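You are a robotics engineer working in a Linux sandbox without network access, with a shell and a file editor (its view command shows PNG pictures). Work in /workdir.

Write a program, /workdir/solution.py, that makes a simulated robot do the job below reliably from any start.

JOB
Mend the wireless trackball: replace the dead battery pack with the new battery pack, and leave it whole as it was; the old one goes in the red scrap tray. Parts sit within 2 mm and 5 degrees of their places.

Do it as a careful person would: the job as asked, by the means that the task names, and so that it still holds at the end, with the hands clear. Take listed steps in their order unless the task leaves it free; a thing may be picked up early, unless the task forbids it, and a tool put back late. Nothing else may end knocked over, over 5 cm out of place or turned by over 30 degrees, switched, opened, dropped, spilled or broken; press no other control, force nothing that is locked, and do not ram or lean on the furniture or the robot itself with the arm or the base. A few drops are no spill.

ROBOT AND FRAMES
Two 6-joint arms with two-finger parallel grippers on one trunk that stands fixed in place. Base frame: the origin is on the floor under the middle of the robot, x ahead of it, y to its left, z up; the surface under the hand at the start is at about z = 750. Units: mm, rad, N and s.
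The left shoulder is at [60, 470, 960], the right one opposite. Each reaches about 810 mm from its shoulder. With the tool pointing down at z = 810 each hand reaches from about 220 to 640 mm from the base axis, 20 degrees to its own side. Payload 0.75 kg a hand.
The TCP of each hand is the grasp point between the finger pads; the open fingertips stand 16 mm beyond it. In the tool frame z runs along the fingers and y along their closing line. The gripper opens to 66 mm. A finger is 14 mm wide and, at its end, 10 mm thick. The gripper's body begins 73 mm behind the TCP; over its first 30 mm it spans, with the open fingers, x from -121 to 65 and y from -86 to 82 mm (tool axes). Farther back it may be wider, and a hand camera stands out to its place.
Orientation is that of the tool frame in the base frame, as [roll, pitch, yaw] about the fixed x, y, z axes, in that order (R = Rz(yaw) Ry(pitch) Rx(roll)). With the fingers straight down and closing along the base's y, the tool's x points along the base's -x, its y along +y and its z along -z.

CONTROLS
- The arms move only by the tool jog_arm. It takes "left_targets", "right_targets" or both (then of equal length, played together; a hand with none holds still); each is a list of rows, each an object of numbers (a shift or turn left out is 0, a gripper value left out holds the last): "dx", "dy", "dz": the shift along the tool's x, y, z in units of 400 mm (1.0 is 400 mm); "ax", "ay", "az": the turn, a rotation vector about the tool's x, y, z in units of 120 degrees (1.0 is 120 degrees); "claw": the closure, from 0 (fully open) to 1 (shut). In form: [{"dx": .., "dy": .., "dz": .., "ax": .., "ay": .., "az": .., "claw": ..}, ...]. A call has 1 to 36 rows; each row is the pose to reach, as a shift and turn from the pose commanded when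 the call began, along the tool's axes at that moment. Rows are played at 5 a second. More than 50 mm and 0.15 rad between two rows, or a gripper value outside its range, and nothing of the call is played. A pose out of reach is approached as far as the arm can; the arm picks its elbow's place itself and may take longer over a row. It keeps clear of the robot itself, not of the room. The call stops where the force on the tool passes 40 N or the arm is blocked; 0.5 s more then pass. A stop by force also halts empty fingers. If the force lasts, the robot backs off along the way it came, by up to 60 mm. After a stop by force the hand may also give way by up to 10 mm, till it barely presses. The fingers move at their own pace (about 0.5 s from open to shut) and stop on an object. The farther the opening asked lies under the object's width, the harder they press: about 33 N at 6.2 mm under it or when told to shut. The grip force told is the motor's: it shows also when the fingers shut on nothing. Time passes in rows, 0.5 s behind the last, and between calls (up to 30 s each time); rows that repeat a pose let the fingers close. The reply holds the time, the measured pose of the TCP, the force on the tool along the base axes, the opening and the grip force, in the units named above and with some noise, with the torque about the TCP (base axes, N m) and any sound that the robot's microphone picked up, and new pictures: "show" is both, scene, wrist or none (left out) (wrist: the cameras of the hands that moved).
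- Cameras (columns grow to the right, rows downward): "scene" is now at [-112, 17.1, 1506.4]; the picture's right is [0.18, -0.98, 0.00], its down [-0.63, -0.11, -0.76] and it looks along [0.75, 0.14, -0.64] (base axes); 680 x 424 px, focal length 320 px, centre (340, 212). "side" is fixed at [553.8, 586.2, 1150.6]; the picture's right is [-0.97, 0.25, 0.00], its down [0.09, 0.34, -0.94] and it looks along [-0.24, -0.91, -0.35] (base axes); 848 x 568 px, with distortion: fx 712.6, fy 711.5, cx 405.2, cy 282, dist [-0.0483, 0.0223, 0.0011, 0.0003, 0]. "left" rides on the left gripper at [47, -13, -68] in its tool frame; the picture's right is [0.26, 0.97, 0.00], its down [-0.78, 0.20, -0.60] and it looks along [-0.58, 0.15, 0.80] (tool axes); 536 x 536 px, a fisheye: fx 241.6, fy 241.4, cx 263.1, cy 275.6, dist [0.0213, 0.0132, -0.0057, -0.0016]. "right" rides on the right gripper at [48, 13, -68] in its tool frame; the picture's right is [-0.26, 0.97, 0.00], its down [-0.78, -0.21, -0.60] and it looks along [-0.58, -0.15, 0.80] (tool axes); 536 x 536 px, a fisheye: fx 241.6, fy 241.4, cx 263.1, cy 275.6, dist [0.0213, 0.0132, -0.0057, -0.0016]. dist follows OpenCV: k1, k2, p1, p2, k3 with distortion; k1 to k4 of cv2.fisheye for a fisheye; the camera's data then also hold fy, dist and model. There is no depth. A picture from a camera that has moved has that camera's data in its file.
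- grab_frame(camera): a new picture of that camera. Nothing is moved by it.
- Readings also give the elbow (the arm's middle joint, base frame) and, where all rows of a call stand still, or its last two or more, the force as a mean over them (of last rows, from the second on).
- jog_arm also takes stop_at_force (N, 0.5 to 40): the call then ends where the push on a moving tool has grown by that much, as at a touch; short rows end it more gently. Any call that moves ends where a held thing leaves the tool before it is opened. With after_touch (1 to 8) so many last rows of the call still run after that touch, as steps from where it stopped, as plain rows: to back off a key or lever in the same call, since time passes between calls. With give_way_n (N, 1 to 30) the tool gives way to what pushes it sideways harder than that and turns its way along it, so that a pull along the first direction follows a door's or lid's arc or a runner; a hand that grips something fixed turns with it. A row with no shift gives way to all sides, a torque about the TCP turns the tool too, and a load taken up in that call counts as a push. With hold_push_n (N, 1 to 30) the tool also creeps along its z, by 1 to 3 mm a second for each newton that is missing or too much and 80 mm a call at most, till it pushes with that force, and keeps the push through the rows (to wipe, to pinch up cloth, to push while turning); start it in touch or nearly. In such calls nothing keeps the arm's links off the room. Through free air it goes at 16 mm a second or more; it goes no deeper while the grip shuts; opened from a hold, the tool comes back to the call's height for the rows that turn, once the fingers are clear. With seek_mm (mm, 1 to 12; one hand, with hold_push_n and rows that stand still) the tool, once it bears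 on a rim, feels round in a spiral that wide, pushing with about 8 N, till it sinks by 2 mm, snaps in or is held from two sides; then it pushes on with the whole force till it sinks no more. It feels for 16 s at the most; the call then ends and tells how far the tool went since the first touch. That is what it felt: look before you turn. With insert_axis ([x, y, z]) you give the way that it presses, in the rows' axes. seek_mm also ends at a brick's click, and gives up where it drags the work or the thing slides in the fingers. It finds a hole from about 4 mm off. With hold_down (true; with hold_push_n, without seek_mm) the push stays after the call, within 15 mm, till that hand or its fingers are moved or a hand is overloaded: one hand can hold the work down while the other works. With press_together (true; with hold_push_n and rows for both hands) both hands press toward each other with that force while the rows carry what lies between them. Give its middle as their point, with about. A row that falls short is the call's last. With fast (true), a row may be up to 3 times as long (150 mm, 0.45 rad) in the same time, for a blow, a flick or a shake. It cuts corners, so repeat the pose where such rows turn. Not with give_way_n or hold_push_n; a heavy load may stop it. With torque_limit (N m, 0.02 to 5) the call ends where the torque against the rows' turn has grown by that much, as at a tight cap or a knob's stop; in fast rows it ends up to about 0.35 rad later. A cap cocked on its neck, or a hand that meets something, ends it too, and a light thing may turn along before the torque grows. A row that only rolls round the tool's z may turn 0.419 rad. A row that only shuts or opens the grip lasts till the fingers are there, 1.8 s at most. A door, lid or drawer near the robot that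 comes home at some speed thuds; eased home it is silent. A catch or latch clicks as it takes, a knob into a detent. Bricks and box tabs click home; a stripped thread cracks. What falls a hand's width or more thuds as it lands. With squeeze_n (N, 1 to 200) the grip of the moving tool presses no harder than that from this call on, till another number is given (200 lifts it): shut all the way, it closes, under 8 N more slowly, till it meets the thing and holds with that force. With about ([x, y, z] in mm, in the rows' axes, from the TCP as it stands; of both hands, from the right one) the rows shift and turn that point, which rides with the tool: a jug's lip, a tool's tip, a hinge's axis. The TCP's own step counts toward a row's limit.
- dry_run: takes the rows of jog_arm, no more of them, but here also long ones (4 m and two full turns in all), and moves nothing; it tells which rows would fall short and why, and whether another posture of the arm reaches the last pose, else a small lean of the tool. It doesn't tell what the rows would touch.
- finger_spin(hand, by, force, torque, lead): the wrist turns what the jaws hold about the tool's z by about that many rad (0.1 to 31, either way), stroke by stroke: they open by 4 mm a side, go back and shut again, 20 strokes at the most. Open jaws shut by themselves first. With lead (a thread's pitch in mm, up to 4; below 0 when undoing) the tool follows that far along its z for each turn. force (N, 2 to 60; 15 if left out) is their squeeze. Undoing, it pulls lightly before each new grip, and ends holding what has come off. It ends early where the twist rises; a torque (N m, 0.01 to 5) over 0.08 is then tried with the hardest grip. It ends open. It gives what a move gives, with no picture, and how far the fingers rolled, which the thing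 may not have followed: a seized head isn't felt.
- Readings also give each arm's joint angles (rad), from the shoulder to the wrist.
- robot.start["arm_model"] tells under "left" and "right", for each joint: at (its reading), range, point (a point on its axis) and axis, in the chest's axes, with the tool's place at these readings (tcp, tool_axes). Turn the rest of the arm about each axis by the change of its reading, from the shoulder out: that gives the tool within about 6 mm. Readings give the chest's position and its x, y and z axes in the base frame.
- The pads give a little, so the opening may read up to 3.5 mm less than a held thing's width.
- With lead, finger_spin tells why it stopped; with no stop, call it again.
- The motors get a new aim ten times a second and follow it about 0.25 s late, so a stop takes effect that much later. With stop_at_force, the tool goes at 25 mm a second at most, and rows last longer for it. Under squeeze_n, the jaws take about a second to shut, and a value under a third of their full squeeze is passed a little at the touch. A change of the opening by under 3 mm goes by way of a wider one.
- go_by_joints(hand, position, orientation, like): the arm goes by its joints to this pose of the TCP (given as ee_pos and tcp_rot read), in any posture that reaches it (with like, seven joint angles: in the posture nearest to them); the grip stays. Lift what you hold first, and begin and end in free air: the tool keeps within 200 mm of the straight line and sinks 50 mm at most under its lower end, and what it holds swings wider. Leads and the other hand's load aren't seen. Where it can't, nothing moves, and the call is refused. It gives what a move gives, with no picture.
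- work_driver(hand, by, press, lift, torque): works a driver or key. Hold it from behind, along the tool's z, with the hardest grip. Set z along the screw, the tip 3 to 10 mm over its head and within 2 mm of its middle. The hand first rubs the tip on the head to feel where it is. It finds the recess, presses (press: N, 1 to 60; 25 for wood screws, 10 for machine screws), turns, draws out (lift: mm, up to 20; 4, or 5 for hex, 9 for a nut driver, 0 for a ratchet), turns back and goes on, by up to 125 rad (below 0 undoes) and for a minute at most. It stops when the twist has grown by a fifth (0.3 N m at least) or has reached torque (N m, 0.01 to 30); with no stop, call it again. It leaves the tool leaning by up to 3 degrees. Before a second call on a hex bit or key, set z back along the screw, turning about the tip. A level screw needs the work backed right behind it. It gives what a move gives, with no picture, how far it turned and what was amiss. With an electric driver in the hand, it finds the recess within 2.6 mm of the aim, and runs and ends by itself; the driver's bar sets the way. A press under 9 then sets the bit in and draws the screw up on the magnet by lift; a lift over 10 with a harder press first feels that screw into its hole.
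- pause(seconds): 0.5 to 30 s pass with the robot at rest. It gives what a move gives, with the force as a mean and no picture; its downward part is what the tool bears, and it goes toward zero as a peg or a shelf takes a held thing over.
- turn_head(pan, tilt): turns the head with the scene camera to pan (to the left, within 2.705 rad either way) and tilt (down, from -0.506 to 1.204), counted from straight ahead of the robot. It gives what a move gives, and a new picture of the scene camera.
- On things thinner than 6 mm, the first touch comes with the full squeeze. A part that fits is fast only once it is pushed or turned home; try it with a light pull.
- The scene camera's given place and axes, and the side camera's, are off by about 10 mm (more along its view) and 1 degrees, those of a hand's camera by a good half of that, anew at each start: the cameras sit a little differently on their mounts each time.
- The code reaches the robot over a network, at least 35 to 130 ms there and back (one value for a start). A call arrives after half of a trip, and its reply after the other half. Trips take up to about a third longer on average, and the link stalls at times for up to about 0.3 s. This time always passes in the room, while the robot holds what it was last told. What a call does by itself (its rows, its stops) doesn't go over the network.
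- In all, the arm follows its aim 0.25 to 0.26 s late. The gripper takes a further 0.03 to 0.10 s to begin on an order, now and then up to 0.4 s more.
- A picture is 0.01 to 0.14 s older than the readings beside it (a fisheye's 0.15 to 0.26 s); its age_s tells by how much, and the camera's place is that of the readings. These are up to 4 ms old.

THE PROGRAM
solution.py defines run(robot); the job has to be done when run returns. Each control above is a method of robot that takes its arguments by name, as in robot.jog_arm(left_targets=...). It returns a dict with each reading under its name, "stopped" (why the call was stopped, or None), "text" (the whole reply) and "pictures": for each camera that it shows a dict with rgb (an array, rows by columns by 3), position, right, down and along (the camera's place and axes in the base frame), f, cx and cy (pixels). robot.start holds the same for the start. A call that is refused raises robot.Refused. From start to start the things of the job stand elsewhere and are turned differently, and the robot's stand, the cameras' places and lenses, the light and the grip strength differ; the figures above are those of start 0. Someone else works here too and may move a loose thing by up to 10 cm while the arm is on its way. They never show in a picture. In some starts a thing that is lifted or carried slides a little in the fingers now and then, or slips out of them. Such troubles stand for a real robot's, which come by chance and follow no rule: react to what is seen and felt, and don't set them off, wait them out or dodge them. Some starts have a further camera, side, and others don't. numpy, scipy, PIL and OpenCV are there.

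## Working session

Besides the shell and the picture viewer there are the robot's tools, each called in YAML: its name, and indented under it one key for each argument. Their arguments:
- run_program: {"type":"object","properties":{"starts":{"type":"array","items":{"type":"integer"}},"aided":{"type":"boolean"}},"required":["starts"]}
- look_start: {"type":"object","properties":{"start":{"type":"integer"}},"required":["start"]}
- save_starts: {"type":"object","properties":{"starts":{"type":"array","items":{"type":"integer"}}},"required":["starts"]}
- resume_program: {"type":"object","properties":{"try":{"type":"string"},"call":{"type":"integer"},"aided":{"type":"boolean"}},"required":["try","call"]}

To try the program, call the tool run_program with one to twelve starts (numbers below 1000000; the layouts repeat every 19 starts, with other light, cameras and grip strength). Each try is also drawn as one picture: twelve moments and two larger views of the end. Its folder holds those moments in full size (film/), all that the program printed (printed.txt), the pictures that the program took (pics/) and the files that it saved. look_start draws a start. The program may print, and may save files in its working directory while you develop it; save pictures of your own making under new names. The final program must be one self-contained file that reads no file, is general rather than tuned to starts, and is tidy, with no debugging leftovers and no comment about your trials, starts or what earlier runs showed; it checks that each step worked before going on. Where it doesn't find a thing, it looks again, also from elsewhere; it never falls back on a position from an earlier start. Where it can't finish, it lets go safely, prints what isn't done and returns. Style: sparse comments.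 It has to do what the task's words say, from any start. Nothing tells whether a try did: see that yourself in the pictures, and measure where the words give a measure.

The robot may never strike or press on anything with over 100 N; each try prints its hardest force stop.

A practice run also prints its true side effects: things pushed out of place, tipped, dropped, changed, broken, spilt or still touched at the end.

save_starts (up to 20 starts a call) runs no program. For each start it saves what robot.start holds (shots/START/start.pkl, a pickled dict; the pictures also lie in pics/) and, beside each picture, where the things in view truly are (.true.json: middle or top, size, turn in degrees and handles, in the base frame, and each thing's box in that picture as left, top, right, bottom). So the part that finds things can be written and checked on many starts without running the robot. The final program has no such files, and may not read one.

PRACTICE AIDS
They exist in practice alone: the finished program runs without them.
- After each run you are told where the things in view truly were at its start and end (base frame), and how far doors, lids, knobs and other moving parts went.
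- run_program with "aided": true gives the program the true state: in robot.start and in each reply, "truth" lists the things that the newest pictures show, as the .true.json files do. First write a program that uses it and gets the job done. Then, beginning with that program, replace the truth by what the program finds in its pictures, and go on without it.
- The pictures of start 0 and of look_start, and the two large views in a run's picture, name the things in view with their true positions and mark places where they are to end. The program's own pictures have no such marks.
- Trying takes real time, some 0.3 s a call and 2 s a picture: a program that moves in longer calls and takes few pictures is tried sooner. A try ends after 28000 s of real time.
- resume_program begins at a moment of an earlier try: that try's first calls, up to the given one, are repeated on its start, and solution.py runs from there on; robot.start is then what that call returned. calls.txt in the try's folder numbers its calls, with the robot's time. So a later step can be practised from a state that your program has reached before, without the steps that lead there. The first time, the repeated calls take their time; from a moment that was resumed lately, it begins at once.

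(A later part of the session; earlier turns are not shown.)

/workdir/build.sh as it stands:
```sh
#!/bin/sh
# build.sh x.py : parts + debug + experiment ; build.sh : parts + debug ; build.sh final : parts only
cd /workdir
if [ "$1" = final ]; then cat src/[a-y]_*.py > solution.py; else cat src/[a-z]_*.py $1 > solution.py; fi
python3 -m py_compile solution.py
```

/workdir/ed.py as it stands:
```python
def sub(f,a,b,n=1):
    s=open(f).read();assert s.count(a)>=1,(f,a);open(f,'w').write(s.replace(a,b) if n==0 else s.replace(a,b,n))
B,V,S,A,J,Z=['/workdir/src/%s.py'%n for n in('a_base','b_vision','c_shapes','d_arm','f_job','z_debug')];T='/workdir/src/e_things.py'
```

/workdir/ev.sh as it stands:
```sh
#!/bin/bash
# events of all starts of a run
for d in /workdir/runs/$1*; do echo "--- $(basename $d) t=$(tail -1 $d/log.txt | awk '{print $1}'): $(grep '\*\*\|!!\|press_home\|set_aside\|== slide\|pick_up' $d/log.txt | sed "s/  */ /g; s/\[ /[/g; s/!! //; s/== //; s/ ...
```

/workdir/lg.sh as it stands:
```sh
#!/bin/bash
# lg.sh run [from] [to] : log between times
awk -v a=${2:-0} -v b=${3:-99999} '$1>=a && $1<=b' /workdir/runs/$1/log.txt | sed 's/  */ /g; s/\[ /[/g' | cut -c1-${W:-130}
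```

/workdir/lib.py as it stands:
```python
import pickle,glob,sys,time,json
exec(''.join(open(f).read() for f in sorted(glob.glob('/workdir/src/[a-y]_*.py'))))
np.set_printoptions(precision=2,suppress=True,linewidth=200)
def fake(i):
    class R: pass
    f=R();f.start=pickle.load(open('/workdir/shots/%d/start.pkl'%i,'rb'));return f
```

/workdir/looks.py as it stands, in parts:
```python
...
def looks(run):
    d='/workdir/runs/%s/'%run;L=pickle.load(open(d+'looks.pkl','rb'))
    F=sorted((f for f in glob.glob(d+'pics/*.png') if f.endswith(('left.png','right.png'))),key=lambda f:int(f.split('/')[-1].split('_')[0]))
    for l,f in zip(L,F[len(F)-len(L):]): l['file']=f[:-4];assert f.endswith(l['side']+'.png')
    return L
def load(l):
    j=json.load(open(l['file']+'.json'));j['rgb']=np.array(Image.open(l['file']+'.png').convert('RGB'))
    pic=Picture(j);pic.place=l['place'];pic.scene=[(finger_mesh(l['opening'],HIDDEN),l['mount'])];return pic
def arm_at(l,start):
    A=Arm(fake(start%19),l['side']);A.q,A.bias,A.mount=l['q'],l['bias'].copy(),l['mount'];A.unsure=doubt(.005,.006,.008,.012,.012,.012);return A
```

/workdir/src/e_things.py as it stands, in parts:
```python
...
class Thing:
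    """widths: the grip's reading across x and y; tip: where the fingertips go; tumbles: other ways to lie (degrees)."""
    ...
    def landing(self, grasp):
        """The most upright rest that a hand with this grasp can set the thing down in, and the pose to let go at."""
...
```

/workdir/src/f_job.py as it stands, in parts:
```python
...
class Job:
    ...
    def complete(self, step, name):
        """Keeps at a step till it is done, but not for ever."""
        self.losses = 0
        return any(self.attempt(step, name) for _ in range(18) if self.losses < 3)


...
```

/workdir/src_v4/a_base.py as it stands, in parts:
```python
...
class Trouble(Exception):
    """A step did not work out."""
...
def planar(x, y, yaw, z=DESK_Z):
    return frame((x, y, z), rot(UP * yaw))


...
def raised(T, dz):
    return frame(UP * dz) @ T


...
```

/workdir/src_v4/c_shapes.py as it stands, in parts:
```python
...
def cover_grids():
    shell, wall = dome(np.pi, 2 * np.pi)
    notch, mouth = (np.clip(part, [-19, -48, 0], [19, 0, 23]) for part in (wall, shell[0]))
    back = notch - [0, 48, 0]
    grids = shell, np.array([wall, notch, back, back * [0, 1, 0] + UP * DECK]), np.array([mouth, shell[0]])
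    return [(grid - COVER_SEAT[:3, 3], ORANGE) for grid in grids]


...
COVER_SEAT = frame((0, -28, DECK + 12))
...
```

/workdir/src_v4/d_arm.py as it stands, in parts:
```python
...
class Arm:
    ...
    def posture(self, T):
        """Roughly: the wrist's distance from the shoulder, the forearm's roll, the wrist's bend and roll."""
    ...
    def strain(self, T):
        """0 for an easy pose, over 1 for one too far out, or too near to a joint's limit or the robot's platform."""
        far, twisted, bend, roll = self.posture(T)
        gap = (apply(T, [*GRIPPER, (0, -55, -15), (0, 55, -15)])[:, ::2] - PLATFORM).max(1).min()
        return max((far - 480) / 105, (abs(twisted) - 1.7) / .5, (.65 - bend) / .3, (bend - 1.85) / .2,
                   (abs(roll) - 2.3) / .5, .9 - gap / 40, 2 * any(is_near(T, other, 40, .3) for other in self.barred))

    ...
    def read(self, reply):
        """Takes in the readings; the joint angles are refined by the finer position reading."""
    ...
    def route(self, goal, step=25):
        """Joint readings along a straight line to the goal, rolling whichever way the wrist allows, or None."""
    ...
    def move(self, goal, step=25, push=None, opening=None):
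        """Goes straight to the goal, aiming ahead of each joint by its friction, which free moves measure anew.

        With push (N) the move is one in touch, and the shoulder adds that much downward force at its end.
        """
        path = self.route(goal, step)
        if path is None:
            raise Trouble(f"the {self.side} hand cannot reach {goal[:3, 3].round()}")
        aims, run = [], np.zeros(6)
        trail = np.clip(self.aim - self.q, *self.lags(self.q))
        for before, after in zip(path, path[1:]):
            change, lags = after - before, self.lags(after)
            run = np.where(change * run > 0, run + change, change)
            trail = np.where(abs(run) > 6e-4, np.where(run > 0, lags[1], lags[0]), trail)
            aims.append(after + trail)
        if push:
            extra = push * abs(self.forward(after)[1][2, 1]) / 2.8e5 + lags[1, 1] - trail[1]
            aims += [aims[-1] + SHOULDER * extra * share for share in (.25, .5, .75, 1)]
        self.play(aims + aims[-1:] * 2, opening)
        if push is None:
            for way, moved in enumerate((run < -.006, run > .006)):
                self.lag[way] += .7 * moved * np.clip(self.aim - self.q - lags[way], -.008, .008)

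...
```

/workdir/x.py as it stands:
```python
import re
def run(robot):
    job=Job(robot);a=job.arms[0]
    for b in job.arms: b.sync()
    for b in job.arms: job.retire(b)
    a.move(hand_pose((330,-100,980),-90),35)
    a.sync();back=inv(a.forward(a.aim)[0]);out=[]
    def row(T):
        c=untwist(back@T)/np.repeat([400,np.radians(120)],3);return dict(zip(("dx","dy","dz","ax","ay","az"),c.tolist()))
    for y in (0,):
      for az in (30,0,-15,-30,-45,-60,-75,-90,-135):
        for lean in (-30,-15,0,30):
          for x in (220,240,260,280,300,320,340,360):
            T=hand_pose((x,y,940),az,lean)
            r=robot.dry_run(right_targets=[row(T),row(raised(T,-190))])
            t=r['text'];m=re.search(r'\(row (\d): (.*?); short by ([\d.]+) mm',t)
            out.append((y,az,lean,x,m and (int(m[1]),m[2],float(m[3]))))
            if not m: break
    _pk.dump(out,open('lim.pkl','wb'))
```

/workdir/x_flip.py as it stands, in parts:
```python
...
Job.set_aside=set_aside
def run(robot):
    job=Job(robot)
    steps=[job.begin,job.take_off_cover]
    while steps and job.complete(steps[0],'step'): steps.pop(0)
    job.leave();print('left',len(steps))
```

```bash
cd /workdir; W=70 ./ev.sh 053
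```

```text
--- 053_start1 t=334.9:  30 slide left left ; 110 pop ; 121 lifts False [2.2, 2.6] [0.95, 0.94] #20; 123 landing [0. 0. 28.] [-70. 0. -0.]; 123 set_aside right; 132 shifted cover [-0. -4.1 -1.8] [6. -0. 0.3]; 138 pick_up cover; 181 shifted cover [-0.4 -0.8 -0.4] [-6.2 -0.4 -0.1]; 181 landing [0. 0. 14.4] [174. -0. 0.]; 181 set_aside left; 193 FLIPPED [517. 101.3 764.4] [162. 0. 87.]; 193 pick_up cover; 223 ** TROUBLE the cover has turned; 223 pick_up cover; 265 landing [0. 0. 28.] [-110. 0. 0.]; 265 set_aside left; 276 pick_up cover; 315 landing [0. 0. 12.] [-10. 0. 0.]; 315 set_aside left;
--- 053_start1041 t=325.5:  30 slide left left ; 114 pop ; 124 lifts False [2.5, 12.9] [0.93, 0.53] #20; 126 landing [0. 0. 28.] [-69. -0. 0.]; 126 set_aside right; 141 pick_up cover; 189 landing [0. 0. 14.4] [-180. -0. -0.]; 189 set_aside left; 202 FLIPPED [538.2 64.1 764.4] [162. 0. 85.]; 202 pick_up cover; 248 landing [0. 0. 28.] [-113. 0. 1.]; 248 set_aside left; 263 pick_up cover; 305 landing [0. 0. 12.] [-10. 0. 0.]; 305 set_aside left; 311 shifted cover [-0. -0.5 -3.5] [-6.8 -0.6 0.1];
--- 053_start2 t=282.6:  32 slide left right ; 127 pop ; 134 lifts False [2.5, 2.8] [0.94, 0.94] #22; 136 landing [0. 0. 28.] [-69. 0. -0.]; 136 set_aside right; 146 ** TROUBLE the right hand cannot reach [498. 52. 776.]; 146 landing [0. 0. 28.] [-65. 0. -0.]; 146 set_aside right; 151 ** TROUBLE the right hand cannot reach [498. 51. 777.]; 151 landing [0. 0. 28.] [-65. 0. -0.]; 151 set_aside right; 156 ** TROUBLE the right hand cannot reach [498. 51. 777.]; 156 landing [0. 0. 28.] [-65. 0. -0.]; 156 set_aside right; 161 ** TROUBLE the right hand cannot reach [498. 51. 777.]; 161 landing [0. 0. 28.] [-65. 0. -0.]; 161 set_aside right; 166 ** TROUBLE the right hand cannot reach [498. 51.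 778.]; 166 landing [0. 0. 28.] [-65. 0. -0.]; 166 set_aside right; 170 ** TROUBLE the right hand cannot reach [498. 51. 777.]; 170 landing [0. 0. 28.] [-65. 0. -0.]; 170 set_aside right; 176 ** TROUBLE the right hand cannot reach [498. 51. 778.]; 176 landing [0. 0. 28.] [-65. 0. -0.]; 176 set_aside right; 180 ** TROUBLE the right hand cannot reach [498. 51. 778.]; 180 landing [0. 0. 28.] [-65. 0. -0.]; 180 set_aside right; 185 ** TROUBLE the right hand cannot reach [498. 51. 778.]; 185 landing [0. 0. 28.] [-65. 0. -0.]; 185 set_aside right; 190 ** TROUBLE the right hand cannot reach [498. 51. 778.]; 190 landing [0. 0. 28.] [-65. -0. -0.]; 190 set_aside right; 195 ** TROUBLE the right hand cannot reach [498. 51. 778.]; 195 landing [0. 0. 28.] [-65. 0. -0.]; 195 set_aside right; 199 ** TROUBLE the right hand cannot reach [498. 49. 777.]; 199 landing [0. 0. 28.] [-62. -0. -0.]; 199 set_aside right; 204 ** TROUBLE the right hand cannot reach [498. 49. 778.]; 204 landing [0. 0. 28.] [-62. -0. -0.]; 204 set_aside right; 214 pick_up cover; 263 landing [0. 0. 14.4] [-180. 0. -0.]; 263 set_aside left; 276 FLIPPED [508.2 111.2 764.4] [162. 0. 96.];
--- 053_start3 t=313.2:  30 slide left left ; 113 pop ; 123 lifts False [2.9, 23.2] [0.96, 0.35] #20; 124 landing [0. 0. 28.] [-70. 0. -0.]; 124 set_aside right; 139 pick_up cover; 185 landing [0. 0. 14.4] [180. 0. -0.]; 185 set_aside left; 199 FLIPPED [503.3 161.2 764.4] [162. 0. -6.]; 199 pick_up cover; 242 landing [0. 0. 28.] [-110. 0. -0.]; 242 set_aside left; 253 pick_up cover; 294 shifted cover [-0.5 3.6 8.5] [9.4 2.2 0.7]; 294 landing [0. 0. 12.] [-1. 0. -0.]; 294 set_aside left; 302 shifted cover [0.9 -4.9 -6. ] [-1.1 -2.7 1. ];
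```

```bash
cd /workdir; grep -l 'cannot reach' runs/*/log.txt | tr '\n' ' '; echo; W=150 ./lg.sh 053_start1 190 266 | grep 'cover\|==\|TROUBLE\|grip'; W=150 ./lg.sh 053_start1041 248 266 | grep 'cover\|==\|TROUBLE\|grip\|move\|feel'
```

```text
runs/029_start1/log.txt runs/029_start10/log.txt runs/029_start18/log.txt runs/037_start9/log.txt runs/053_start2/log.txt 
 192.2 grip l (66.7,) 66.0 [518.4 101.5 785.6]
 193.8 sight l cover [517. 101.3 764.4] [162. 0. 87.] q [0.96] #44 0.0s b [0 -3 10 -40 28 21]
 193.8 == pick_up cover
 193.8 == locate cover
 202.1 sight l cover [506. 98.5 771.8] [28. -9. -98.] perched q [0.13, 0.87, 0.86] #47 1.9s b [0 -1 8 -40 16 20]
 202.1 == survey left
 211.7 == locate cover left
 217.7 sight l cover [506.9 96.9 771.9] [27. -9. -98.] perched q [0.87] #51 0.1s b [0 0 9 -39 9 20]
 223.4 sight l cover [513.6 96.5 759.6] [159. -1. 86.] perched q [0.68, 0.95, 0.65] #53 2.1s b [0 2 9 -46 3 12]
 223.4 ** TROUBLE the cover has turned
 223.4 == recover
 223.4 == pick_up cover
 223.4 == locate cover
 234.5 sight l cover [515.8 93.2 760.3] [162. 4. 84.] perched q [0.94] #56 0.0s b [0 -1 11 -39 0 11]
 234.5 == survey left
 242.3 == locate cover left
 248.4 sight l cover [514.2 93. 759.9] [162. 5. 83.] perched q [0.95] #60 0.0s b [0 -2 13 -36 1 11]
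 254.1 sight l cover [515. 95.6 764.4] [162. 0. 82.] q [0.89] #62 0.0s b [0 -1 11 -45 -4 -4]
 256.0 sight l cover [519.9 95.5 764.4] [162. 0. 82.] q [0.86] #64 0.1s b [0 0 3 -66 -7 -18]
 258.2 sight l cover [518.7 96.3 764.4] [162. 0. 81.] q [0.98] #66 0.1s b [0 -2 3 -69 1 -27]
 263.1 grip l (0, 25) 56.0 [507.5 97.9 773.4]
 265.3 == set_aside left
 248.3 move l [531. 64.5 833.4] err [1.1 0.4 2.4] [0.1 -0.3 -0.2] Fz -4.0 op 56.7 
 248.3 feel [0. 2.1 0.4] [1. 7. 92.] q 0.93 #58
 248.3 == set_aside left
 256.8 move l [369.5 127.6 842.6] err [0.2 -0.5 -2.1] [0.1 0.5 -0.1] Fz 2.0 op 56.7 
 256.8 feel [0. 2.3 0.1] [0. 7. 93.] q 0.91 #59
 259.0 move l [368.8 126.7 798.8] err [-0.2 -1. 0.3] [-0.1 0.2 -0.1] Fz 3.0 op 56.7 
 259.0 feel [-0.1 2. 0.1] [1. 8. 92.] q 0.91 #60
 260.7 move l [368.8 128.8 791.4] err [-0.3 0.8 0.9] [-0.1 -0.2 0.3] Fz 5.0 op 56.7 push 0
 262.3 grip l (66.7,) 65.9 [368.5 130.1 790.4]
 263.9 move l [367.3 131.9 821.9] err [-1.1 1.8 -3.1] [0.5 0.3 0.1] Fz -5.0 op 65.9 
 263.9 sight l cover [361.5 121. 778. ] [-90. 0. -48.] q [0.3, 0.88, 0.5] #62 0.9s b [0 5 -10 -69 -9 -37]
 263.9 == pick_up cover
 263.9 == locate cover
```

```bash
cd /workdir; for r in 029_start1 029_start10 037_start9; do grep -B2 -m1 'cannot reach' runs/$r/log.txt | sed 's/  */ /g' | cut -c1-140; grep -c 'cannot reach' runs/$r/log.txt; done; W=150 ./lg.sh 053_start2 135 152 | grep -v search; grep -n 'barred' src/*.py | cut -c1-140
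```

```text
 59.7 move l [461.6 42.3 775.8] err [ 0.5 -1.8 5.3] [-0.4 -0.2 0.2] Fz -4.0 op 66.1 push 0
 61.3 grip l (0, 12) 56.1 [460.9 42.5 776.6]
 61.3 ** TROUBLE the left hand cannot reach [441. 4. 777.]
1
 142.1 move r [267.6 34. 781.1] err [-0.1 -1.9 -1. ] [-0.2 -0.1 0.3] Fz 1.0 op 66.0 push 0
 143.7 grip r (0, 25) 56.3 [267.3 33.6 780.9]
 143.7 ** TROUBLE the left hand cannot reach [240. 124. 856.]
16
 304.2 search [ 545. -190.] 45 ['0.81 (554,-182) 108', '0.62 (568,-187) 30'] 0.3s
 304.2 sight r dead pack [ 556.6 -220.5 757. ] [ 0. 0. 18.] q [0.03, 0.47, 0.42] #80 1.3s b [ 0 -3 -9 39 0 75]
 304.2 ** TROUBLE the right hand cannot reach [ 550. -223. 815.]
1
 136.5 move r [407.9 -34.1 823.1] err [-0.4 -0.6 -1.8] [-0.3 0.1 0. ] Fz -4.0 op 56.2 
 136.5 sight r trackball [407.1 -12. 750. ] [0. 0. 2.] q [0.96] #23 0.1s b [0 6 -9 -68 -61 -24]
 136.5 feel [-0. 9.6 -6.8] [180. -9. 90.] q 0.72 #24
 136.5 !! landing [0. 0. 28.] [-69. 0. -0.]
 136.5 == set_aside right
 136.5 free place [497.1 63. 750. ] [0. 0. -178.] 0.8s
 144.5 move r [497.9 52.8 833.4] err [0.4 -0.6 -0.5] [-0.1 -0.1 -0.1] Fz 3.0 op 56.2 
 144.5 feel [-0.1 9.5 -6.7] [180. -9. 91.] q 0.84 #25
 146.7 move r [497.5 53.1 788. ] err [-0.1 -0.1 0.2] [-0.3 0. -0. ] Fz 4.0 op 56.2 
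 146.7 feel [-0.1 11.7 -6.4] [180. -5. 90.] q 0.77 #26
 146.7 ** TROUBLE the right hand cannot reach [498. 52. 776.]
 146.7 == recover
 146.7 !! landing [0. 0. 28.] [-65. 0. -0.]
 146.7 == set_aside right
 146.7 free place [497.1 63. 750. ] [0. 0. -178.] 0.6s
 149.2 move r [497.7 51.9 833. ] err [0. 0.5 1. ] [0. -0.4 0.3] Fz -5.0 op 56.2 
 149.2 feel [-0.1 11.6 -6.5] [180. -5. 91.] q 0.79 #27
 151.5 move r [498.5 52. 785.5] err [0.9 0.5 -0.5] [-0.1 -0.2 0.2] Fz 4.0 op 56.2 
 151.5 feel [-0.1 11.7 -6.3] [180. -5. 90.] q 0.76 #28
 151.5 ** TROUBLE the right hand cannot reach [498. 51. 777.]
 151.5 == recover
 151.5 !! landing [0. 0. 28.] [-65. 0. -0.]
 151.5 == set_aside right
 151.5 free place [497.1 63. 750. ] [0. 0. -178.] 0.7s
src/d_arm.py:32:        self.aim, self.clicks, self.barred = self.q.copy(), 0, []
src/d_arm.py:86:                   (abs(roll) - 2.3) / .5, .9 - gap / 40, 2 * any(is_near(T, other, 40, .3) for other in self.barred))
src/d_arm.py:172:                self.barred.append(self.forward(steps[-1] + self.bias)[0])
```

```bash
cd /workdir; python3 - <<'E'
from ed import *
sub(A,'''        if path is None:
            raise Trouble(''','''        if path is None:
            self.barred.append(goal)
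            raise Trouble(''')
sub(J,'for _ in range(18) if','for _ in range(24) if')
s=open('x_flip.py').read();open('x_flip.py','w').write(s[:s.index('def run(robot)')])
E
./build.sh x_flip.py
```

```text
(no output)
```

run_program:
  starts: [2,4,5,6,7,8]

```text
start 2: the program ran to its end; ended at 634 s after 414 calls; force stops 0; side effects: none; picture: runs/054_start2/film.png
truly, at the start (base frame, mm): wireless trackball middle [401.0, 5.0, 772.0], turned -91.0 degrees; new battery pack middle [318.0, 109.0, 757.0], turned -27.0 degrees; palm cover middle [370.0, 6.0, 775.0], turned -91.0 degrees; red scrap tray top [390.0, -135.0, 754.0], turned -90.0 degrees; scrap tray middle [390.0, -135.0, 760.0], turned -90.0 degrees; instruction card middle [432.0, -303.0, 751.0], turned -91.0 degrees; lid middle [670.0, 45.0, 960.0], turned -90.0 degrees; cross screwdriver middle [575.0, -265.0, 765.0], turned -76.0 degrees; game case middle [650.0, -86.0, 785.0], turned -101.0 degrees; game case middle [650.0, -83.0, 771.0], turned -84.0 degrees; water bottle middle [670.0, 45.0, 856.0], turned -90.0 degrees; game case middle [650.0, -80.0, 757.0], turned -95.0 degrees; mug middle [610.0, 145.0, 797.0], turned -150.0 degrees
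truly, at the end (base frame, mm): wireless trackball middle [404.0, 16.0, 772.0], turned -93.0 degrees; new battery pack middle [380.0, 17.0, 765.0], turned -93.0 degrees; palm cover middle [373.0, 18.0, 775.0], turned -93.0 degrees; dead battery pack middle [390.0, -133.0, 761.0], turned 2.0 degrees; red scrap tray top [390.0, -135.0, 754.0], turned -90.0 degrees; instruction card middle [432.0, -303.0, 751.0], turned -91.0 degrees; scrap tray middle [390.0, -135.0, 760.0], turned -90.0 degrees; sponge middle [568.0, 275.0, 766.0]; red game controller right stick middle [621.0, 419.0, 801.0], turned to 0.0 degrees (shut -22.0, open 22.0); red game controller middle [607.0, 445.0, 771.0], turned -90.0 degrees; cross screwdriver middle [575.0, -265.0, 765.0], turned -76.0 degrees; red game controller left stick middle [644.0, 497.0, 796.0], turned to 0.0 degrees (shut -22.0, open 22.0); marker pen middle [575.0, 610.0, 759.0], turned -102.0 degrees
truly, parts that move: red game controller right stick turns from -22 (shut) to 22 (open) degrees: 0 at the start, 0 to 0 on the way, 0 at the end; red game controller left stick turns from -22 (shut) to 22 (open) degrees: 0 at the start, 0 to 0 on the way, 0 at the end; red game controller direction pad slides from 0 (shut) to 2 (open) mm: -0 at the start, -0 to -0 on the way, -0 at the end; print button slides from 0 (shut) to 2 (open) mm: -0 at the start, -0 to -0 on the way, -0 at the end; red game controller button 2 slides from 0 (shut) to 2 (open) mm: -0 at the start, -0 to -0 on the way, -0 at the end; red game controller home button slides from 0 (shut) to 2 (open) mm: -0 at the start, -0 to -0 on the way, -0 at the end; label printer lid turns from 0 (shut) to 105 (open) degrees: -0 at the start, -0 to -0 on the way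, -0 at the end; top pedestal drawer slides from 0 (shut) to 455 (open) mm: 0 at the start, 0 to 0 on the way, 0 at the end
While taking off the cover: the right hand cannot reach [497.  53. 776.]
Done.

start 4: the program ran to its end; ended at 583 s after 402 calls; force stops 0; side effects: none; picture: runs/054_start4/film.png
truly, at the start (base frame, mm): wireless trackball middle [450.0, -55.0, 772.0], turned -88.0 degrees; new battery pack middle [397.0, 98.0, 757.0], turned 83.0 degrees; palm cover middle [419.0, -56.0, 775.0], turned -88.0 degrees; red scrap tray top [440.0, -185.0, 754.0], turned -90.0 degrees; scrap tray middle [440.0, -185.0, 760.0], turned -90.0 degrees; instruction card middle [432.0, -350.0, 751.0], turned -97.0 degrees; sponge middle [618.0, 225.0, 766.0]; lid middle [720.0, -5.0, 960.0], turned -90.0 degrees; mug middle [660.0, 95.0, 797.0], turned -150.0 degrees; water bottle middle [720.0, -5.0, 856.0], turned -90.0 degrees
truly, at the end (base frame, mm): wireless trackball middle [445.0, -56.0, 772.0], turned -83.0 degrees; new battery pack middle [421.0, -59.0, 765.0], turned -83.0 degrees; palm cover middle [415.0, -60.0, 775.0], turned -85.0 degrees; dead battery pack middle [440.0, -184.0, 761.0], turned -3.0 degrees; red scrap tray top [440.0, -185.0, 754.0], turned -90.0 degrees; instruction card middle [432.0, -350.0, 751.0], turned -97.0 degrees; scrap tray middle [440.0, -185.0, 760.0], turned -90.0 degrees; cross screwdriver middle [625.0, -315.0, 765.0], turned -76.0 degrees
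truly, parts that move: top pedestal drawer slides from 0 (shut) to 455 (open) mm: 0 at the start, 0 to 0 on the way, 0 at the end; print button slides from 0 (shut) to 2 (open) mm: -0 at the start, -0 to -0 on the way, -0 at the end; label printer lid turns from 0 (shut) to 105 (open) degrees: -0 at the start, -0 to -0 on the way, -0 at the end; red game controller right stick turns from -22 (shut) to 22 (open) degrees: 0 at the start, 0 to 0 on the way, 0 at the end; red game controller button 2 slides from 0 (shut) to 2 (open) mm: -0 at the start, -0 to -0 on the way, -0 at the end; red game controller button 3 slides from 0 (shut) to 2 (open) mm: -0 at the start, -0 to -0 on the way, -0 at the end; red game controller button 4 slides from 0 (shut) to 2 (open) mm: -0 at the start, -0 to -0 on the way, -0 at the end; red game controller right shoulder button slides from 0 (shut) to 2 (open) mm: -0 at the start, -0 to -0 on the way, -0 at the end
Done.

start 5: the program ran to its end; ended at 546 s after 382 calls; force stops 0; side effects: none; picture: runs/054_start5/film.png
truly, at the start (base frame, mm): wireless trackball middle [481.0, -56.0, 772.0], turned -88.0 degrees; new battery pack middle [518.0, 12.0, 757.0], turned -159.0 degrees; palm cover middle [450.0, -58.0, 775.0], turned -88.0 degrees; red scrap tray top [440.0, -185.0, 754.0], turned -90.0 degrees; scrap tray middle [440.0, -185.0, 760.0], turned -90.0 degrees; sponge middle [618.0, 225.0, 766.0]; mug middle [660.0, 95.0, 797.0], turned -150.0 degrees; instruction card middle [473.0, -332.0, 751.0], turned -94.0 degrees; lid middle [720.0, -5.0, 960.0], turned -90.0 degrees; water bottle middle [720.0, -5.0, 856.0], turned -90.0 degrees; print button middle [732.0, 204.0, 803.0],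 slid to -0.0 (shut 0.0, open 2.0)
truly, at the end (base frame, mm): wireless trackball middle [481.0, -64.0, 772.0], turned -89.0 degrees; new battery pack middle [457.0, -65.0, 765.0], turned -89.0 degrees; palm cover middle [450.0, -65.0, 775.0], turned -90.0 degrees; dead battery pack middle [439.0, -185.0, 761.0], turned -1.0 degrees; red scrap tray top [440.0, -185.0, 754.0], turned -90.0 degrees; instruction card middle [473.0, -332.0, 751.0], turned -94.0 degrees; scrap tray middle [440.0, -185.0, 760.0], turned -90.0 degrees; cross screwdriver middle [625.0, -315.0, 765.0], turned -76.0 degrees
truly, parts that move: print button slides from 0 (shut) to 2 (open) mm: -0 at the start, -0 to -0 on the way, -0 at the end; top pedestal drawer slides from 0 (shut) to 455 (open) mm: 0 at the start, 0 to 0 on the way, 0 at the end; red game controller right stick turns from -22 (shut) to 22 (open) degrees: 0 at the start, 0 to 0 on the way, 0 at the end; label printer lid turns from 0 (shut) to 105 (open) degrees: -0 at the start, -0 to -0 on the way, -0 at the end; red game controller button 3 slides from 0 (shut) to 2 (open) mm: -0 at the start, -0 to -0 on the way, -0 at the end; red game controller button 2 slides from 0 (shut) to 2 (open) mm: -0 at the start, -0 to -0 on the way, -0 at the end; red game controller button 4 slides from 0 (shut) to 2 (open) mm: -0 at the start, -0 to -0 on the way, -0 at the end; red game controller button 1 slides from 0 (shut) to 2 (open) mm: -0 at the start, -0 to -0 on the way, -0 at the end
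While taking off the cover: the right hand cannot reach [485.  79. 788.]
Done.

start 6: the program ran to its end; ended at 526 s after 367 calls; force stops 0; side effects: none; picture: runs/054_start6/film.png
truly, at the start (base frame, mm): wireless trackball middle [395.0, 40.0, 772.0], turned -93.0 degrees; new battery pack middle [322.0, 136.0, 757.0], turned -139.0 degrees; palm cover middle [364.0, 41.0, 775.0], turned -93.0 degrees; red scrap tray top [332.0, -86.0, 754.0], turned -21.0 degrees; scrap tray middle [332.0, -86.0, 760.0], turned -21.0 degrees; instruction card middle [359.0, -254.0, 751.0], turned -91.0 degrees; lid middle [620.0, 45.0, 960.0], turned -90.0 degrees; cross screwdriver middle [525.0, -265.0, 765.0], turned -76.0 degrees; sponge middle [518.0, 275.0, 766.0]; game case middle [600.0, -86.0, 785.0], turned -101.0 degrees; mug middle [560.0, 145.0, 797.0], turned -150.0 degrees; game case middle [600.0, -83.0, 771.0], turned -84.0 degrees; game case middle [600.0, -80.0, 757.0], turned -95.0 degrees; water bottle middle [620.0, 45.0, 856.0], turned -90.0 degrees; print button middle [632.0, 254.0, 803.0], slid to -0.0 (shut 0.0, open 2.0); red game controller right stick middle [571.0, 419.0, 801.0], turned to 0.0 degrees (shut -22.0, open 22.0)
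truly, at the end (base frame, mm): wireless trackball middle [389.0, 41.0, 772.0], turned -96.0 degrees; new battery pack middle [365.0, 44.0, 765.0], turned -96.0 degrees; palm cover middle [359.0, 44.0, 775.0], turned -95.0 degrees; dead battery pack middle [332.0, -86.0, 761.0], turned -178.0 degrees; red scrap tray top [332.0, -86.0, 754.0], turned -21.0 degrees; instruction card middle [359.0, -254.0, 751.0], turned -91.0 degrees; sponge middle [518.0, 275.0, 766.0]; red game controller right stick middle [571.0, 419.0, 801.0], turned to 0.0 degrees (shut -22.0, open 22.0); red game controller middle [557.0, 445.0, 771.0], turned -90.0 degrees; cross screwdriver middle [525.0, -265.0, 765.0], turned -76.0 degrees; red game controller left stick middle [594.0, 497.0, 796.0], turned to 0.0 degrees (shut -22.0, open 22.0); scrap tray middle [332.0, -86.0, 760.0], turned -21.0 degrees; marker pen middle [525.0, 610.0, 759.0], turned -102.0 degrees; print button middle [632.0, 254.0, 803.0], slid to -0.0 (shut 0.0, open 2.0); mug middle [560.0, 145.0, 797.0], turned -150.0 degrees
truly, parts that move: print button slides from 0 (shut) to 2 (open) mm: -0 at the start, -0 to -0 on the way, -0 at the end; red game controller right stick turns from -22 (shut) to 22 (open) degrees: 0 at the start, 0 to 0 on the way, 0 at the end; red game controller direction pad slides from 0 (shut) to 2 (open) mm: -0 at the start, -0 to -0 on the way, -0 at the end; label printer lid turns from 0 (shut) to 105 (open) degrees: -0 at the start, -0 to -0 on the way, -0 at the end; red game controller left stick turns from -22 (shut) to 22 (open) degrees: 0 at the start, 0 to 0 on the way, 0 at the end; red game controller button 2 slides from 0 (shut) to 2 (open) mm: -0 at the start, -0 to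 -0 on the way, -0 at the end; screen cleaner spray bottle trigger turns from 0 (shut) to 20 (open) degrees: -0 at the start, -0 to -0 on the way, -0 at the end; red game controller right shoulder button slides from 0 (shut) to 2 (open) mm: -0 at the start, -0 to -0 on the way, -0 at the end
Done.

start 7: the program ran to its end; ended at 348 s after 222 calls; force stops 0; side effects: none; picture: runs/054_start7/film.png
truly, at the start (base frame, mm): wireless trackball middle [378.0, -26.0, 772.0], turned -116.0 degrees; new battery pack middle [398.0, 65.0, 757.0], turned 44.0 degrees; palm cover middle [351.0, -13.0, 775.0], turned -116.0 degrees; red scrap tray top [355.0, -184.0, 754.0], turned -40.0 degrees; scrap tray middle [355.0, -184.0, 760.0], turned -40.0 degrees; instruction card middle [354.0, -373.0, 751.0], turned -102.0 degrees; lid middle [620.0, -55.0, 960.0], turned -90.0 degrees; cross screwdriver middle [525.0, -365.0, 765.0], turned -76.0 degrees; game case middle [600.0, -186.0, 785.0], turned -101.0 degrees; game case middle [600.0, -183.0, 771.0], turned -84.0 degrees; game case middle [600.0, -180.0, 757.0], turned -95.0 degrees; water bottle middle [620.0, -55.0, 856.0], turned -90.0 degrees; sponge middle [518.0, 175.0, 766.0]; mug middle [560.0, 45.0, 797.0], turned -150.0 degrees
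truly, at the end (base frame, mm): wireless trackball middle [398.0, -44.0, 772.0], turned 4.0 degrees; new battery pack middle [398.0, 65.0, 757.0], turned 44.0 degrees; palm cover middle [316.0, 61.0, 780.0], turned 137.0 degrees; dead battery pack middle [400.0, -68.0, 765.0], turned 4.0 degrees; red scrap tray top [355.0, -184.0, 754.0], turned -40.0 degrees; instruction card middle [354.0, -373.0, 751.0], turned -102.0 degrees; scrap tray middle [355.0, -184.0, 760.0], turned -40.0 degrees; cross screwdriver middle [525.0, -365.0, 765.0], turned -76.0 degrees; marker pen middle [525.0, 510.0, 759.0], turned -102.0 degrees; red game controller middle [557.0, 345.0, 771.0], turned -90.0 degrees; sponge middle [518.0, 175.0, 766.0]
truly, parts that move: red game controller direction pad slides from 0 (shut) to 2 (open) mm: -0 at the start, -0 to -0 on the way, -0 at the end; red game controller right stick turns from -22 (shut) to 22 (open) degrees: 0 at the start, 0 to 0 on the way, 0 at the end; red game controller left stick turns from -22 (shut) to 22 (open) degrees: 0 at the start, 0 to 0 on the way, 0 at the end; red game controller button 2 slides from 0 (shut) to 2 (open) mm: -0 at the start, -0 to -0 on the way, -0 at the end; red game controller button 1 slides from 0 (shut) to 2 (open) mm: -0 at the start, -0 to -0 on the way, -0 at the end; red game controller left shoulder button slides from 0 (shut) to 2 (open) mm: -0 at the start, -0 to -0 on the way, -0 at the end; print button slides from 0 (shut) to 2 (open) mm: -0 at the start, -0 to -0 on the way, -0 at the end; label printer lid turns from 0 (shut) to 105 (open) degrees: -0 at the start, -0 to -0 on the way, -0 at the end
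While taking off the cover: the cover has turned
While taking off the cover: the left hand cannot reach [293.  -1. 827.]
While taking off the cover: the left hand cannot reach [293.  -1. 827.]
While taking off the cover: the left hand cannot reach [293.  -1. 827.]
While taking off the cover: the left hand cannot reach [293.  -1. 827.]
While taking off the cover: the left hand cannot reach [293.  -1. 827.]
While taking off the cover: the left hand cannot reach [293.  -1. 827.]
While taking off the cover: the left hand cannot reach [293.  -1. 827.]
While taking off the cover: the left hand cannot reach [293.  -1. 827.]
While taking off the cover: the left hand cannot reach [293.  -1. 827.]
While taking off the cover: the left hand cannot reach [293.  -1. 827.]
While taking off the cover: the left hand cannot reach [293.  -1. 827.]
While taking off the cover: the left hand cannot reach [293.  -1. 827.]
While taking off the cover: the left hand cannot reach [293.  -1. 827.]
While taking off the cover: the left hand cannot reach [293.  -1. 827.]
While leaving: the left hand cannot reach [293.  -1. 827.]
Not done: taking off the cover, scrapping the dead pack, fitting the new pack, closing the cover, putting the trackball back, checking the cover

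start 8: the program ran to its end; ended at 595 s after 386 calls; force stops 0; side effects: none; picture: runs/054_start8/film.png
truly, at the start (base frame, mm): wireless trackball middle [439.0, -1.0, 772.0], turned -91.0 degrees; new battery pack middle [467.0, 143.0, 757.0], turned 2.0 degrees; palm cover middle [409.0, 0.0, 775.0], turned -91.0 degrees; red scrap tray top [390.0, -135.0, 754.0], turned -90.0 degrees; scrap tray middle [390.0, -135.0, 760.0], turned -90.0 degrees; instruction card middle [389.0, -301.0, 751.0], turned -92.0 degrees; cross screwdriver middle [575.0, -265.0, 765.0], turned -76.0 degrees; game case middle [650.0, -86.0, 785.0], turned -101.0 degrees; lid middle [670.0, 45.0, 960.0], turned -90.0 degrees; game case middle [650.0, -83.0, 771.0], turned -84.0 degrees; game case middle [650.0, -80.0, 757.0], turned -95.0 degrees; water bottle middle [670.0, 45.0, 856.0], turned -90.0 degrees; mug middle [610.0, 145.0, 797.0], turned -150.0 degrees
truly, at the end (base frame, mm): wireless trackball middle [445.0, 9.0, 772.0], turned -88.0 degrees; new battery pack middle [421.0, 8.0, 765.0], turned -88.0 degrees; palm cover middle [415.0, 8.0, 775.0], turned -88.0 degrees; dead battery pack middle [389.0, -135.0, 761.0], turned -4.0 degrees; red scrap tray top [390.0, -136.0, 754.0], turned -90.0 degrees; instruction card middle [389.0, -301.0, 751.0], turned -92.0 degrees; scrap tray middle [390.0, -136.0, 760.0], turned -90.0 degrees; sponge middle [568.0, 275.0, 766.0]; red game controller right stick middle [621.0, 419.0, 801.0], turned to 0.0 degrees (shut -22.0, open 22.0); cross screwdriver middle [575.0, -265.0, 765.0], turned -76.0 degrees; red game controller middle [607.0, 445.0, 771.0], turned -90.0 degrees
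truly, parts that move: red game controller right stick turns from -22 (shut) to 22 (open) degrees: 0 at the start, 0 to 0 on the way, 0 at the end; red game controller left stick turns from -22 (shut) to 22 (open) degrees: 0 at the start, 0 to 0 on the way, 0 at the end; red game controller direction pad slides from 0 (shut) to 2 (open) mm: -0 at the start, -0 to -0 on the way, -0 at the end; print button slides from 0 (shut) to 2 (open) mm: -0 at the start, -0 to -0 on the way, -0 at the end; label printer lid turns from 0 (shut) to 105 (open) degrees: -0 at the start, -0 to -0 on the way, -0 at the end; red game controller button 3 slides from 0 (shut) to 2 (open) mm: -0 at the start, -0 to -0 on the way, -0 at the end; red game controller button 2 slides from 0 (shut) to 2 (open) mm: -0 at the start, -0 to -0 on the way, -0 at the end; red game controller home button slides from 0 (shut) to 2 (open) mm: -0 at the start, -0 to -0 on the way, -0 at the end
Done.
```

```bash
cd /workdir; W=60 ./ev.sh 054 | sed 's/[0-9]* lifts False[^;]*;//g; s/\[0. 0. [0-9.]*\] //g; s/[0-9]* snap ;//g; s/[0-9]* pop ;//g'
```

```text
--- 054_start2 t=634.4:  32 slide left right ;   135 landing [-70. 0. 0.]; 135 set_aside right; 145 ** TROUBLE the right hand cannot reach [497. 53. 776.]; 145 landing [-66. 0. 0.]; 145 set_aside right; 155 pick_up cover; 204 landing [-180. 0. 0.]; 204 set_aside left; 217 FLIPPED [466.1 93.7 764.4] [162. 0. 92.]; 217 pick_up cover; 261 landing [-113. 0. 0.]; 261 set_aside left; 274 pick_up cover; 313 landing [-10. 0. 0.]; 313 set_aside left;   400 pick_up new pack; 430 shifted new pack [-0.2 1. -2. ] [6.6 0.6 -0.1]; 443 press_home new pack;  471 pick_up cover; 509 unsuited [-0.1 8.5 -7.5] [180. 16. 90.]; 509 landing [0. 0. -0.]; 509 set_aside right; 519 pick_up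 cover; 551 shifted cover [-0. 0.7 -3.6] [2.7 -0.2 0.1];  588 slide left right ;
--- 054_start4 t=583.3:  26 slide right right ;   117 landing [-69. -0. -0.]; 117 set_aside right; 132 pick_up cover; 174 landing [179. 0. -0.]; 174 set_aside left; 187 FLIPPED [580.8 100.5 764.4] [162. 0. 81.]; 187 pick_up cover; 228 landing [-103. 0. -0.]; 228 set_aside left; 241 pick_up cover; 287 landing [-10. -0. -0.]; 287 set_aside right;   376 pick_up new pack; 413 unsuited [-0.2 1.2 -2.1] [-180. 0. 90.]; 413 landing [-0. 0. -0.]; 413 set_aside left; 425 pick_up new pack; 477 press_home new pack;  488 pick_up cover; 519 shifted cover [0.2 -2.1 -4.2] [12.6 0.1 0. ];  551 slide right right ;
--- 054_start5 t=546.5:  26 slide right right ;   116 landing [-70. -0. -0.]; 116 set_aside right; 123 ** TROUBLE the right hand cannot reach [485. 79. 788.]; 123 landing [-66. 0. -0.]; 123 set_aside right; 133 pick_up cover; 177 landing [179. 0. -0.]; 177 set_aside left; 189 FLIPPED [537.7 97.5 764.4] [162. 0. 86.]; 189 pick_up cover; 227 landing [-109. -0. -0.]; 227 set_aside left; 240 pick_up cover; 284 landing [-9. -0. -0.]; 284 set_aside right;   373 pick_up new pack; 407 unsuited [0. -0.1 -3.4] [179. 29. -1.]; 407 landing [0. 0. 0.]; 407 set_aside right; 417 pick_up new pack; 442 shifted new pack [-0.2 -0.3 -3.4] [6.3 0.1 -0.2];  454 pick_up cover;  516 slide right right ;
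--- 054_start6 t=525.5:  31 slide left left ;   125 landing [-70. 0. -0.]; 125 set_aside left; 136 pick_up cover; 178 landing [-165. -0. -0.]; 178 set_aside left; 189 FLIPPED [410.4 254.9 764.4] [162. 0. -171.]; 189 pick_up cover; 231 landing [-110. 0. -0.]; 231 set_aside left; 243 pick_up cover; 287 landing [-10. -0. 0.]; 287 set_aside left;   364 shifted dead pack [0.1 -1.6 -3.7] [-7.3 0. -0.2]; 382 pick_up new pack;   426 press_home new pack;  437 pick_up cover;  495 slide left left ;
--- 054_start7 t=348.4:  26 slide right right ;   116 landing [-70. 0. 0.]; 116 set_aside right; 131 pick_up cover; 174 landing [-180. -0. -0.]; 174 set_aside left; 188 FLIPPED [320.8 -69.3 764.4] [162. 0. 3.]; 188 pick_up cover; 216 ** TROUBLE the cover has turned; 216 pick_up cover; 263 landing [-113. 0. 1.]; 263 set_aside left; 278 pick_up cover; 315 landing [-10. 0. 0.]; 315 set_aside left; 315 ** TROUBLE the left hand cannot reach [293. -1. 827.]; 315 landing [-10. 0. 0.]; 315 set_aside left; 315 ** TROUBLE the left hand cannot reach [293. -1. 827.]; 315 landing [-10. 0. 0.]; 315 set_aside left; 315 ** TROUBLE the left hand cannot reach [293. -1. 827.]; 315 landing [-10. 0. 0.]; 315 set_aside left; 315 ** TROUBLE the left hand cannot reach [293. -1. 827.]; 315 landing [-10. 0. 0.]; 315 set_aside left; 315 ** TROUBLE the left hand cannot reach [293. -1. 827.]; 315 landing [-10. 0. 0.]; 315 set_aside left; 315 ** TROUBLE the left hand cannot reach [293. -1. 827.]; 315 landing [-10. 0. 0.]; 315 set_aside left; 315 ** TROUBLE the left hand cannot reach [293. -1. 827.]; 315 landing [-10. 0. 0.]; 315 set_aside left; 315 ** TROUBLE the left hand cannot reach [293. -1. 827.]; 315 landing [-10. 0. 0.]; 315 set_aside left; 315 ** TROUBLE the left hand cannot reach [293. -1. 827.]; 315 landing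 [-10. 0. 0.]; 315 set_aside left; 315 ** TROUBLE the left hand cannot reach [293. -1. 827.]; 315 landing [-10. 0. 0.]; 315 set_aside left; 315 ** TROUBLE the left hand cannot reach [293. -1. 827.]; 315 landing [-10. 0. 0.]; 315 set_aside left; 315 ** TROUBLE the left hand cannot reach [293. -1. 827.]; 315 landing [-10. 0. 0.]; 315 set_aside left; 315 ** TROUBLE the left hand cannot reach [293. -1. 827.]; 315 landing [-10. 0. 0.]; 315 set_aside left; 315 ** TROUBLE the left hand cannot reach [293. -1. 827.]; 315 landing [-10. 0. 0.]; 315 set_aside left; 315 ** TROUBLE the left hand cannot reach [293. -1. 827.];
--- 054_start8 t=594.6:  31 slide left right ;   132 landing [-70. 0. -0.]; 132 set_aside right; 147 pick_up cover; 193 landing [180. -0. -0.]; 193 set_aside left; 205 FLIPPED [487.6 223.2 764.4] [162. 0. 134.]; 205 pick_up cover; 246 landing [-109. 0. -0.]; 246 set_aside left; 258 pick_up cover; 308 landing [-10. 0. 0.]; 308 set_aside right;   400 pick_up new pack; 453 press_home new pack;  481 pick_up cover;  549 slide left right ;
```

```bash
cd /workdir; W=150 ./lg.sh 054_start7 305 316 | grep -v search | head -12; cat looks.py; ls shots | tr '\n' ' '
```

```text
 306.1 move l [327.4 69.4 827.5] err [-0.7 -0.7 0.9] [-0.2 0.3 -0.2] Fz 2.0 op 65.7 
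 306.1 sight l trackball [411.6 -30.8 750. ] [0. 0. 5.] q [0.95] #91 0.1s b [0 -9 15 -75 -25 1]
 306.1 sight l cover [331.3 73.7 778. ] [-90. 0. 138.] q [0.95] #92 0.1s b [0 -8 14 -75 -26 4]
 308.1 move l [328.9 71.7 797.2] err [0.4 1.2 -0.3] [0.2 0.2 -0.1] Fz 2.0 op 65.7 
 308.1 sight l trackball [412.7 -30.8 750. ] [0. 0. 6.] q [0.96] #93 0.1s b [0 -9 16 -75 -24 0]
 308.1 sight l cover [332.2 73. 778. ] [-90. 0. 138.] q [0.96] #94 0.1s b [0 -4 11 -77 -26 9]
 309.9 move l [329.7 70.4 786.5] err [0.4 0.6 1. ] [0. -0.2 -0. ] Fz 3.0 op 65.7 
 311.5 move l [327. 70. 780.] err [-2.4 0.2 -1.5] [0. 0.3 0.6] Fz 2.0 op 65.7 push 0
 313.1 grip l (0, 25) 56.0 [326.2 69.7 779.7]
 315.3 move l [324.3 70.5 830. ] err [-1.9 0.8 -3.7] [0.1 0.5 0.4] Fz -4.0 op 56.0 
 315.3 feel [-0.2 11.5 -4.3] [179. 60. -91.] q 0.96 #95
 315.3 !! landing [0. 0. 12.] [-10. 0. 0.]
from lib import *
from PIL import Image
def looks(run):
    d='/workdir/runs/%s/'%run;L=pickle.load(open(d+'looks.pkl','rb'))
    F=sorted((f for f in glob.glob(d+'pics/*.png') if f.endswith(('left.png','right.png'))),key=lambda f:int(f.split('/')[-1].split('_')[0]))
    for l,f in zip(L,F[len(F)-len(L):]): l['file']=f[:-4];assert f.endswith(l['side']+'.png')
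    return L
def load(l):
    j=json.load(open(l['file']+'.json'));j['rgb']=np.array(Image.open(l['file']+'.png').convert('RGB'))
    pic=Picture(j);pic.place=l['place'];pic.scene=[(finger_mesh(l['opening'],HIDDEN),l['mount'])];return pic
def arm_at(l,start):
    A=Arm(fake(start%19),l['side']);A.q,A.bias,A.mount=l['q'],l['bias'].copy(),l['mount'];A.unsure=doubt(.005,.006,.008,.012,.012,.012);return A
0 1 10 11 12 13 14 15 16 17 18 2 3 4 5 6 7 8 9 
```

```bash
cd /workdir; cat > t_route.py <<'E'
from looks import *
L=pickle.load(open('runs/054_start7/looks.pkl','rb'));l=[x for x in L if 315<x['t']<316][0]
A=arm_at(l,7);A.in_hand=l['in_hand']
print('q',A.q,'bias',A.bias,'limits',A.limits.T,A.posture(A.pose))
c=Thing("cover", cover_grids(), [56.4], (0, 9, -6), COVER_SEAT, [(-90, 0, 0), (162, 0, 0)])
rest,release=c.landing(A.grasp)
import re
fp=[x for x in open('runs/054_start7/log.txt') if 'free place' in x][-1];print(fp)
v=[float(s) for s in re.findall(r'-?\d+\.?\d*',fp.split('place')[1])]
goal=planar(v[0],v[1],np.radians(v[5]))@release@A.grasp;goal=raised(goal,54)
print(goal[:3,3],np.array(A.posture(goal)),A.strain(goal))
_s=A.solve
def solve(g,q):
    r=_s(g,q);print('  ',r,np.array(A.posture(g)),round(A.strain(g),2));return r
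A.solve=solve;print(A.route(goal,20) is None)
E
python3 t_route.py
```

```text
q [ 1.17  0.75  1.27 -0.38  1.41 -0.98] bias [ 0.   -0.    0.01 -0.08 -0.03  0.01] limits [[-3.05 -1.82  0.03 -3.05 -1.83 -3.05]
 [ 3.05  1.22  3.11  3.05  2.2   3.05]] (np.float64(518.2662137140379), np.float64(0.45741445121765656), np.float64(1.3866767767450467), np.float64(-0.9679340103870194))
 315.3 free place [292.7  -0.8 750. ] [   0.    0. -176.] 0.6s

[292.75  -0.29 822.58] [388.89  -1.83   0.43  -2.22] 0.7175970339675682
   [ 1.16  0.71  1.34 -0.34  1.3  -0.92] [507.94   0.41   1.28  -0.91] 0.27
   [ 1.14  0.66  1.4  -0.29  1.19 -0.86] [497.15   0.37   1.17  -0.86] 0.16
   [ 1.13  0.62  1.46 -0.25  1.08 -0.82] [485.98   0.32   1.06  -0.81] 0.06
   [ 1.11  0.58  1.53 -0.19  0.97 -0.79] [474.56   0.27   0.95  -0.78] 0
   [ 1.1   0.55  1.59 -0.13  0.85 -0.77] [463.03   0.21   0.83  -0.76] 0.0
   [ 1.08  0.53  1.64 -0.05  0.73 -0.76] [451.53   0.13   0.72  -0.76] 0.01
   [ 1.06  0.51  1.7   0.05  0.62 -0.79] [440.24   0.02   0.6   -0.78] 0.16
   [ 1.04  0.49  1.75  0.2   0.51 -0.87] [429.36  -0.12   0.49  -0.86] 0.52
   [ 1.02  0.49  1.8   0.43  0.42 -1.02] [419.09  -0.35   0.4   -1.01] 0.84
   [ 1.01  0.49  1.84  0.77  0.35 -1.3 ] [409.67  -0.68   0.33  -1.27] 1.07
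   [ 0.99  0.5   1.88  1.22  0.33 -1.68] [401.34  -1.12   0.31  -1.64] 1.13
   [ 0.97  0.51  1.91  1.64  0.38 -2.03] [394.33  -1.53   0.35  -1.99] 1.0
   [ 0.96  0.54  1.93  1.92  0.46 -2.25] [388.89  -1.83   0.43  -2.22] 0.72
False
```

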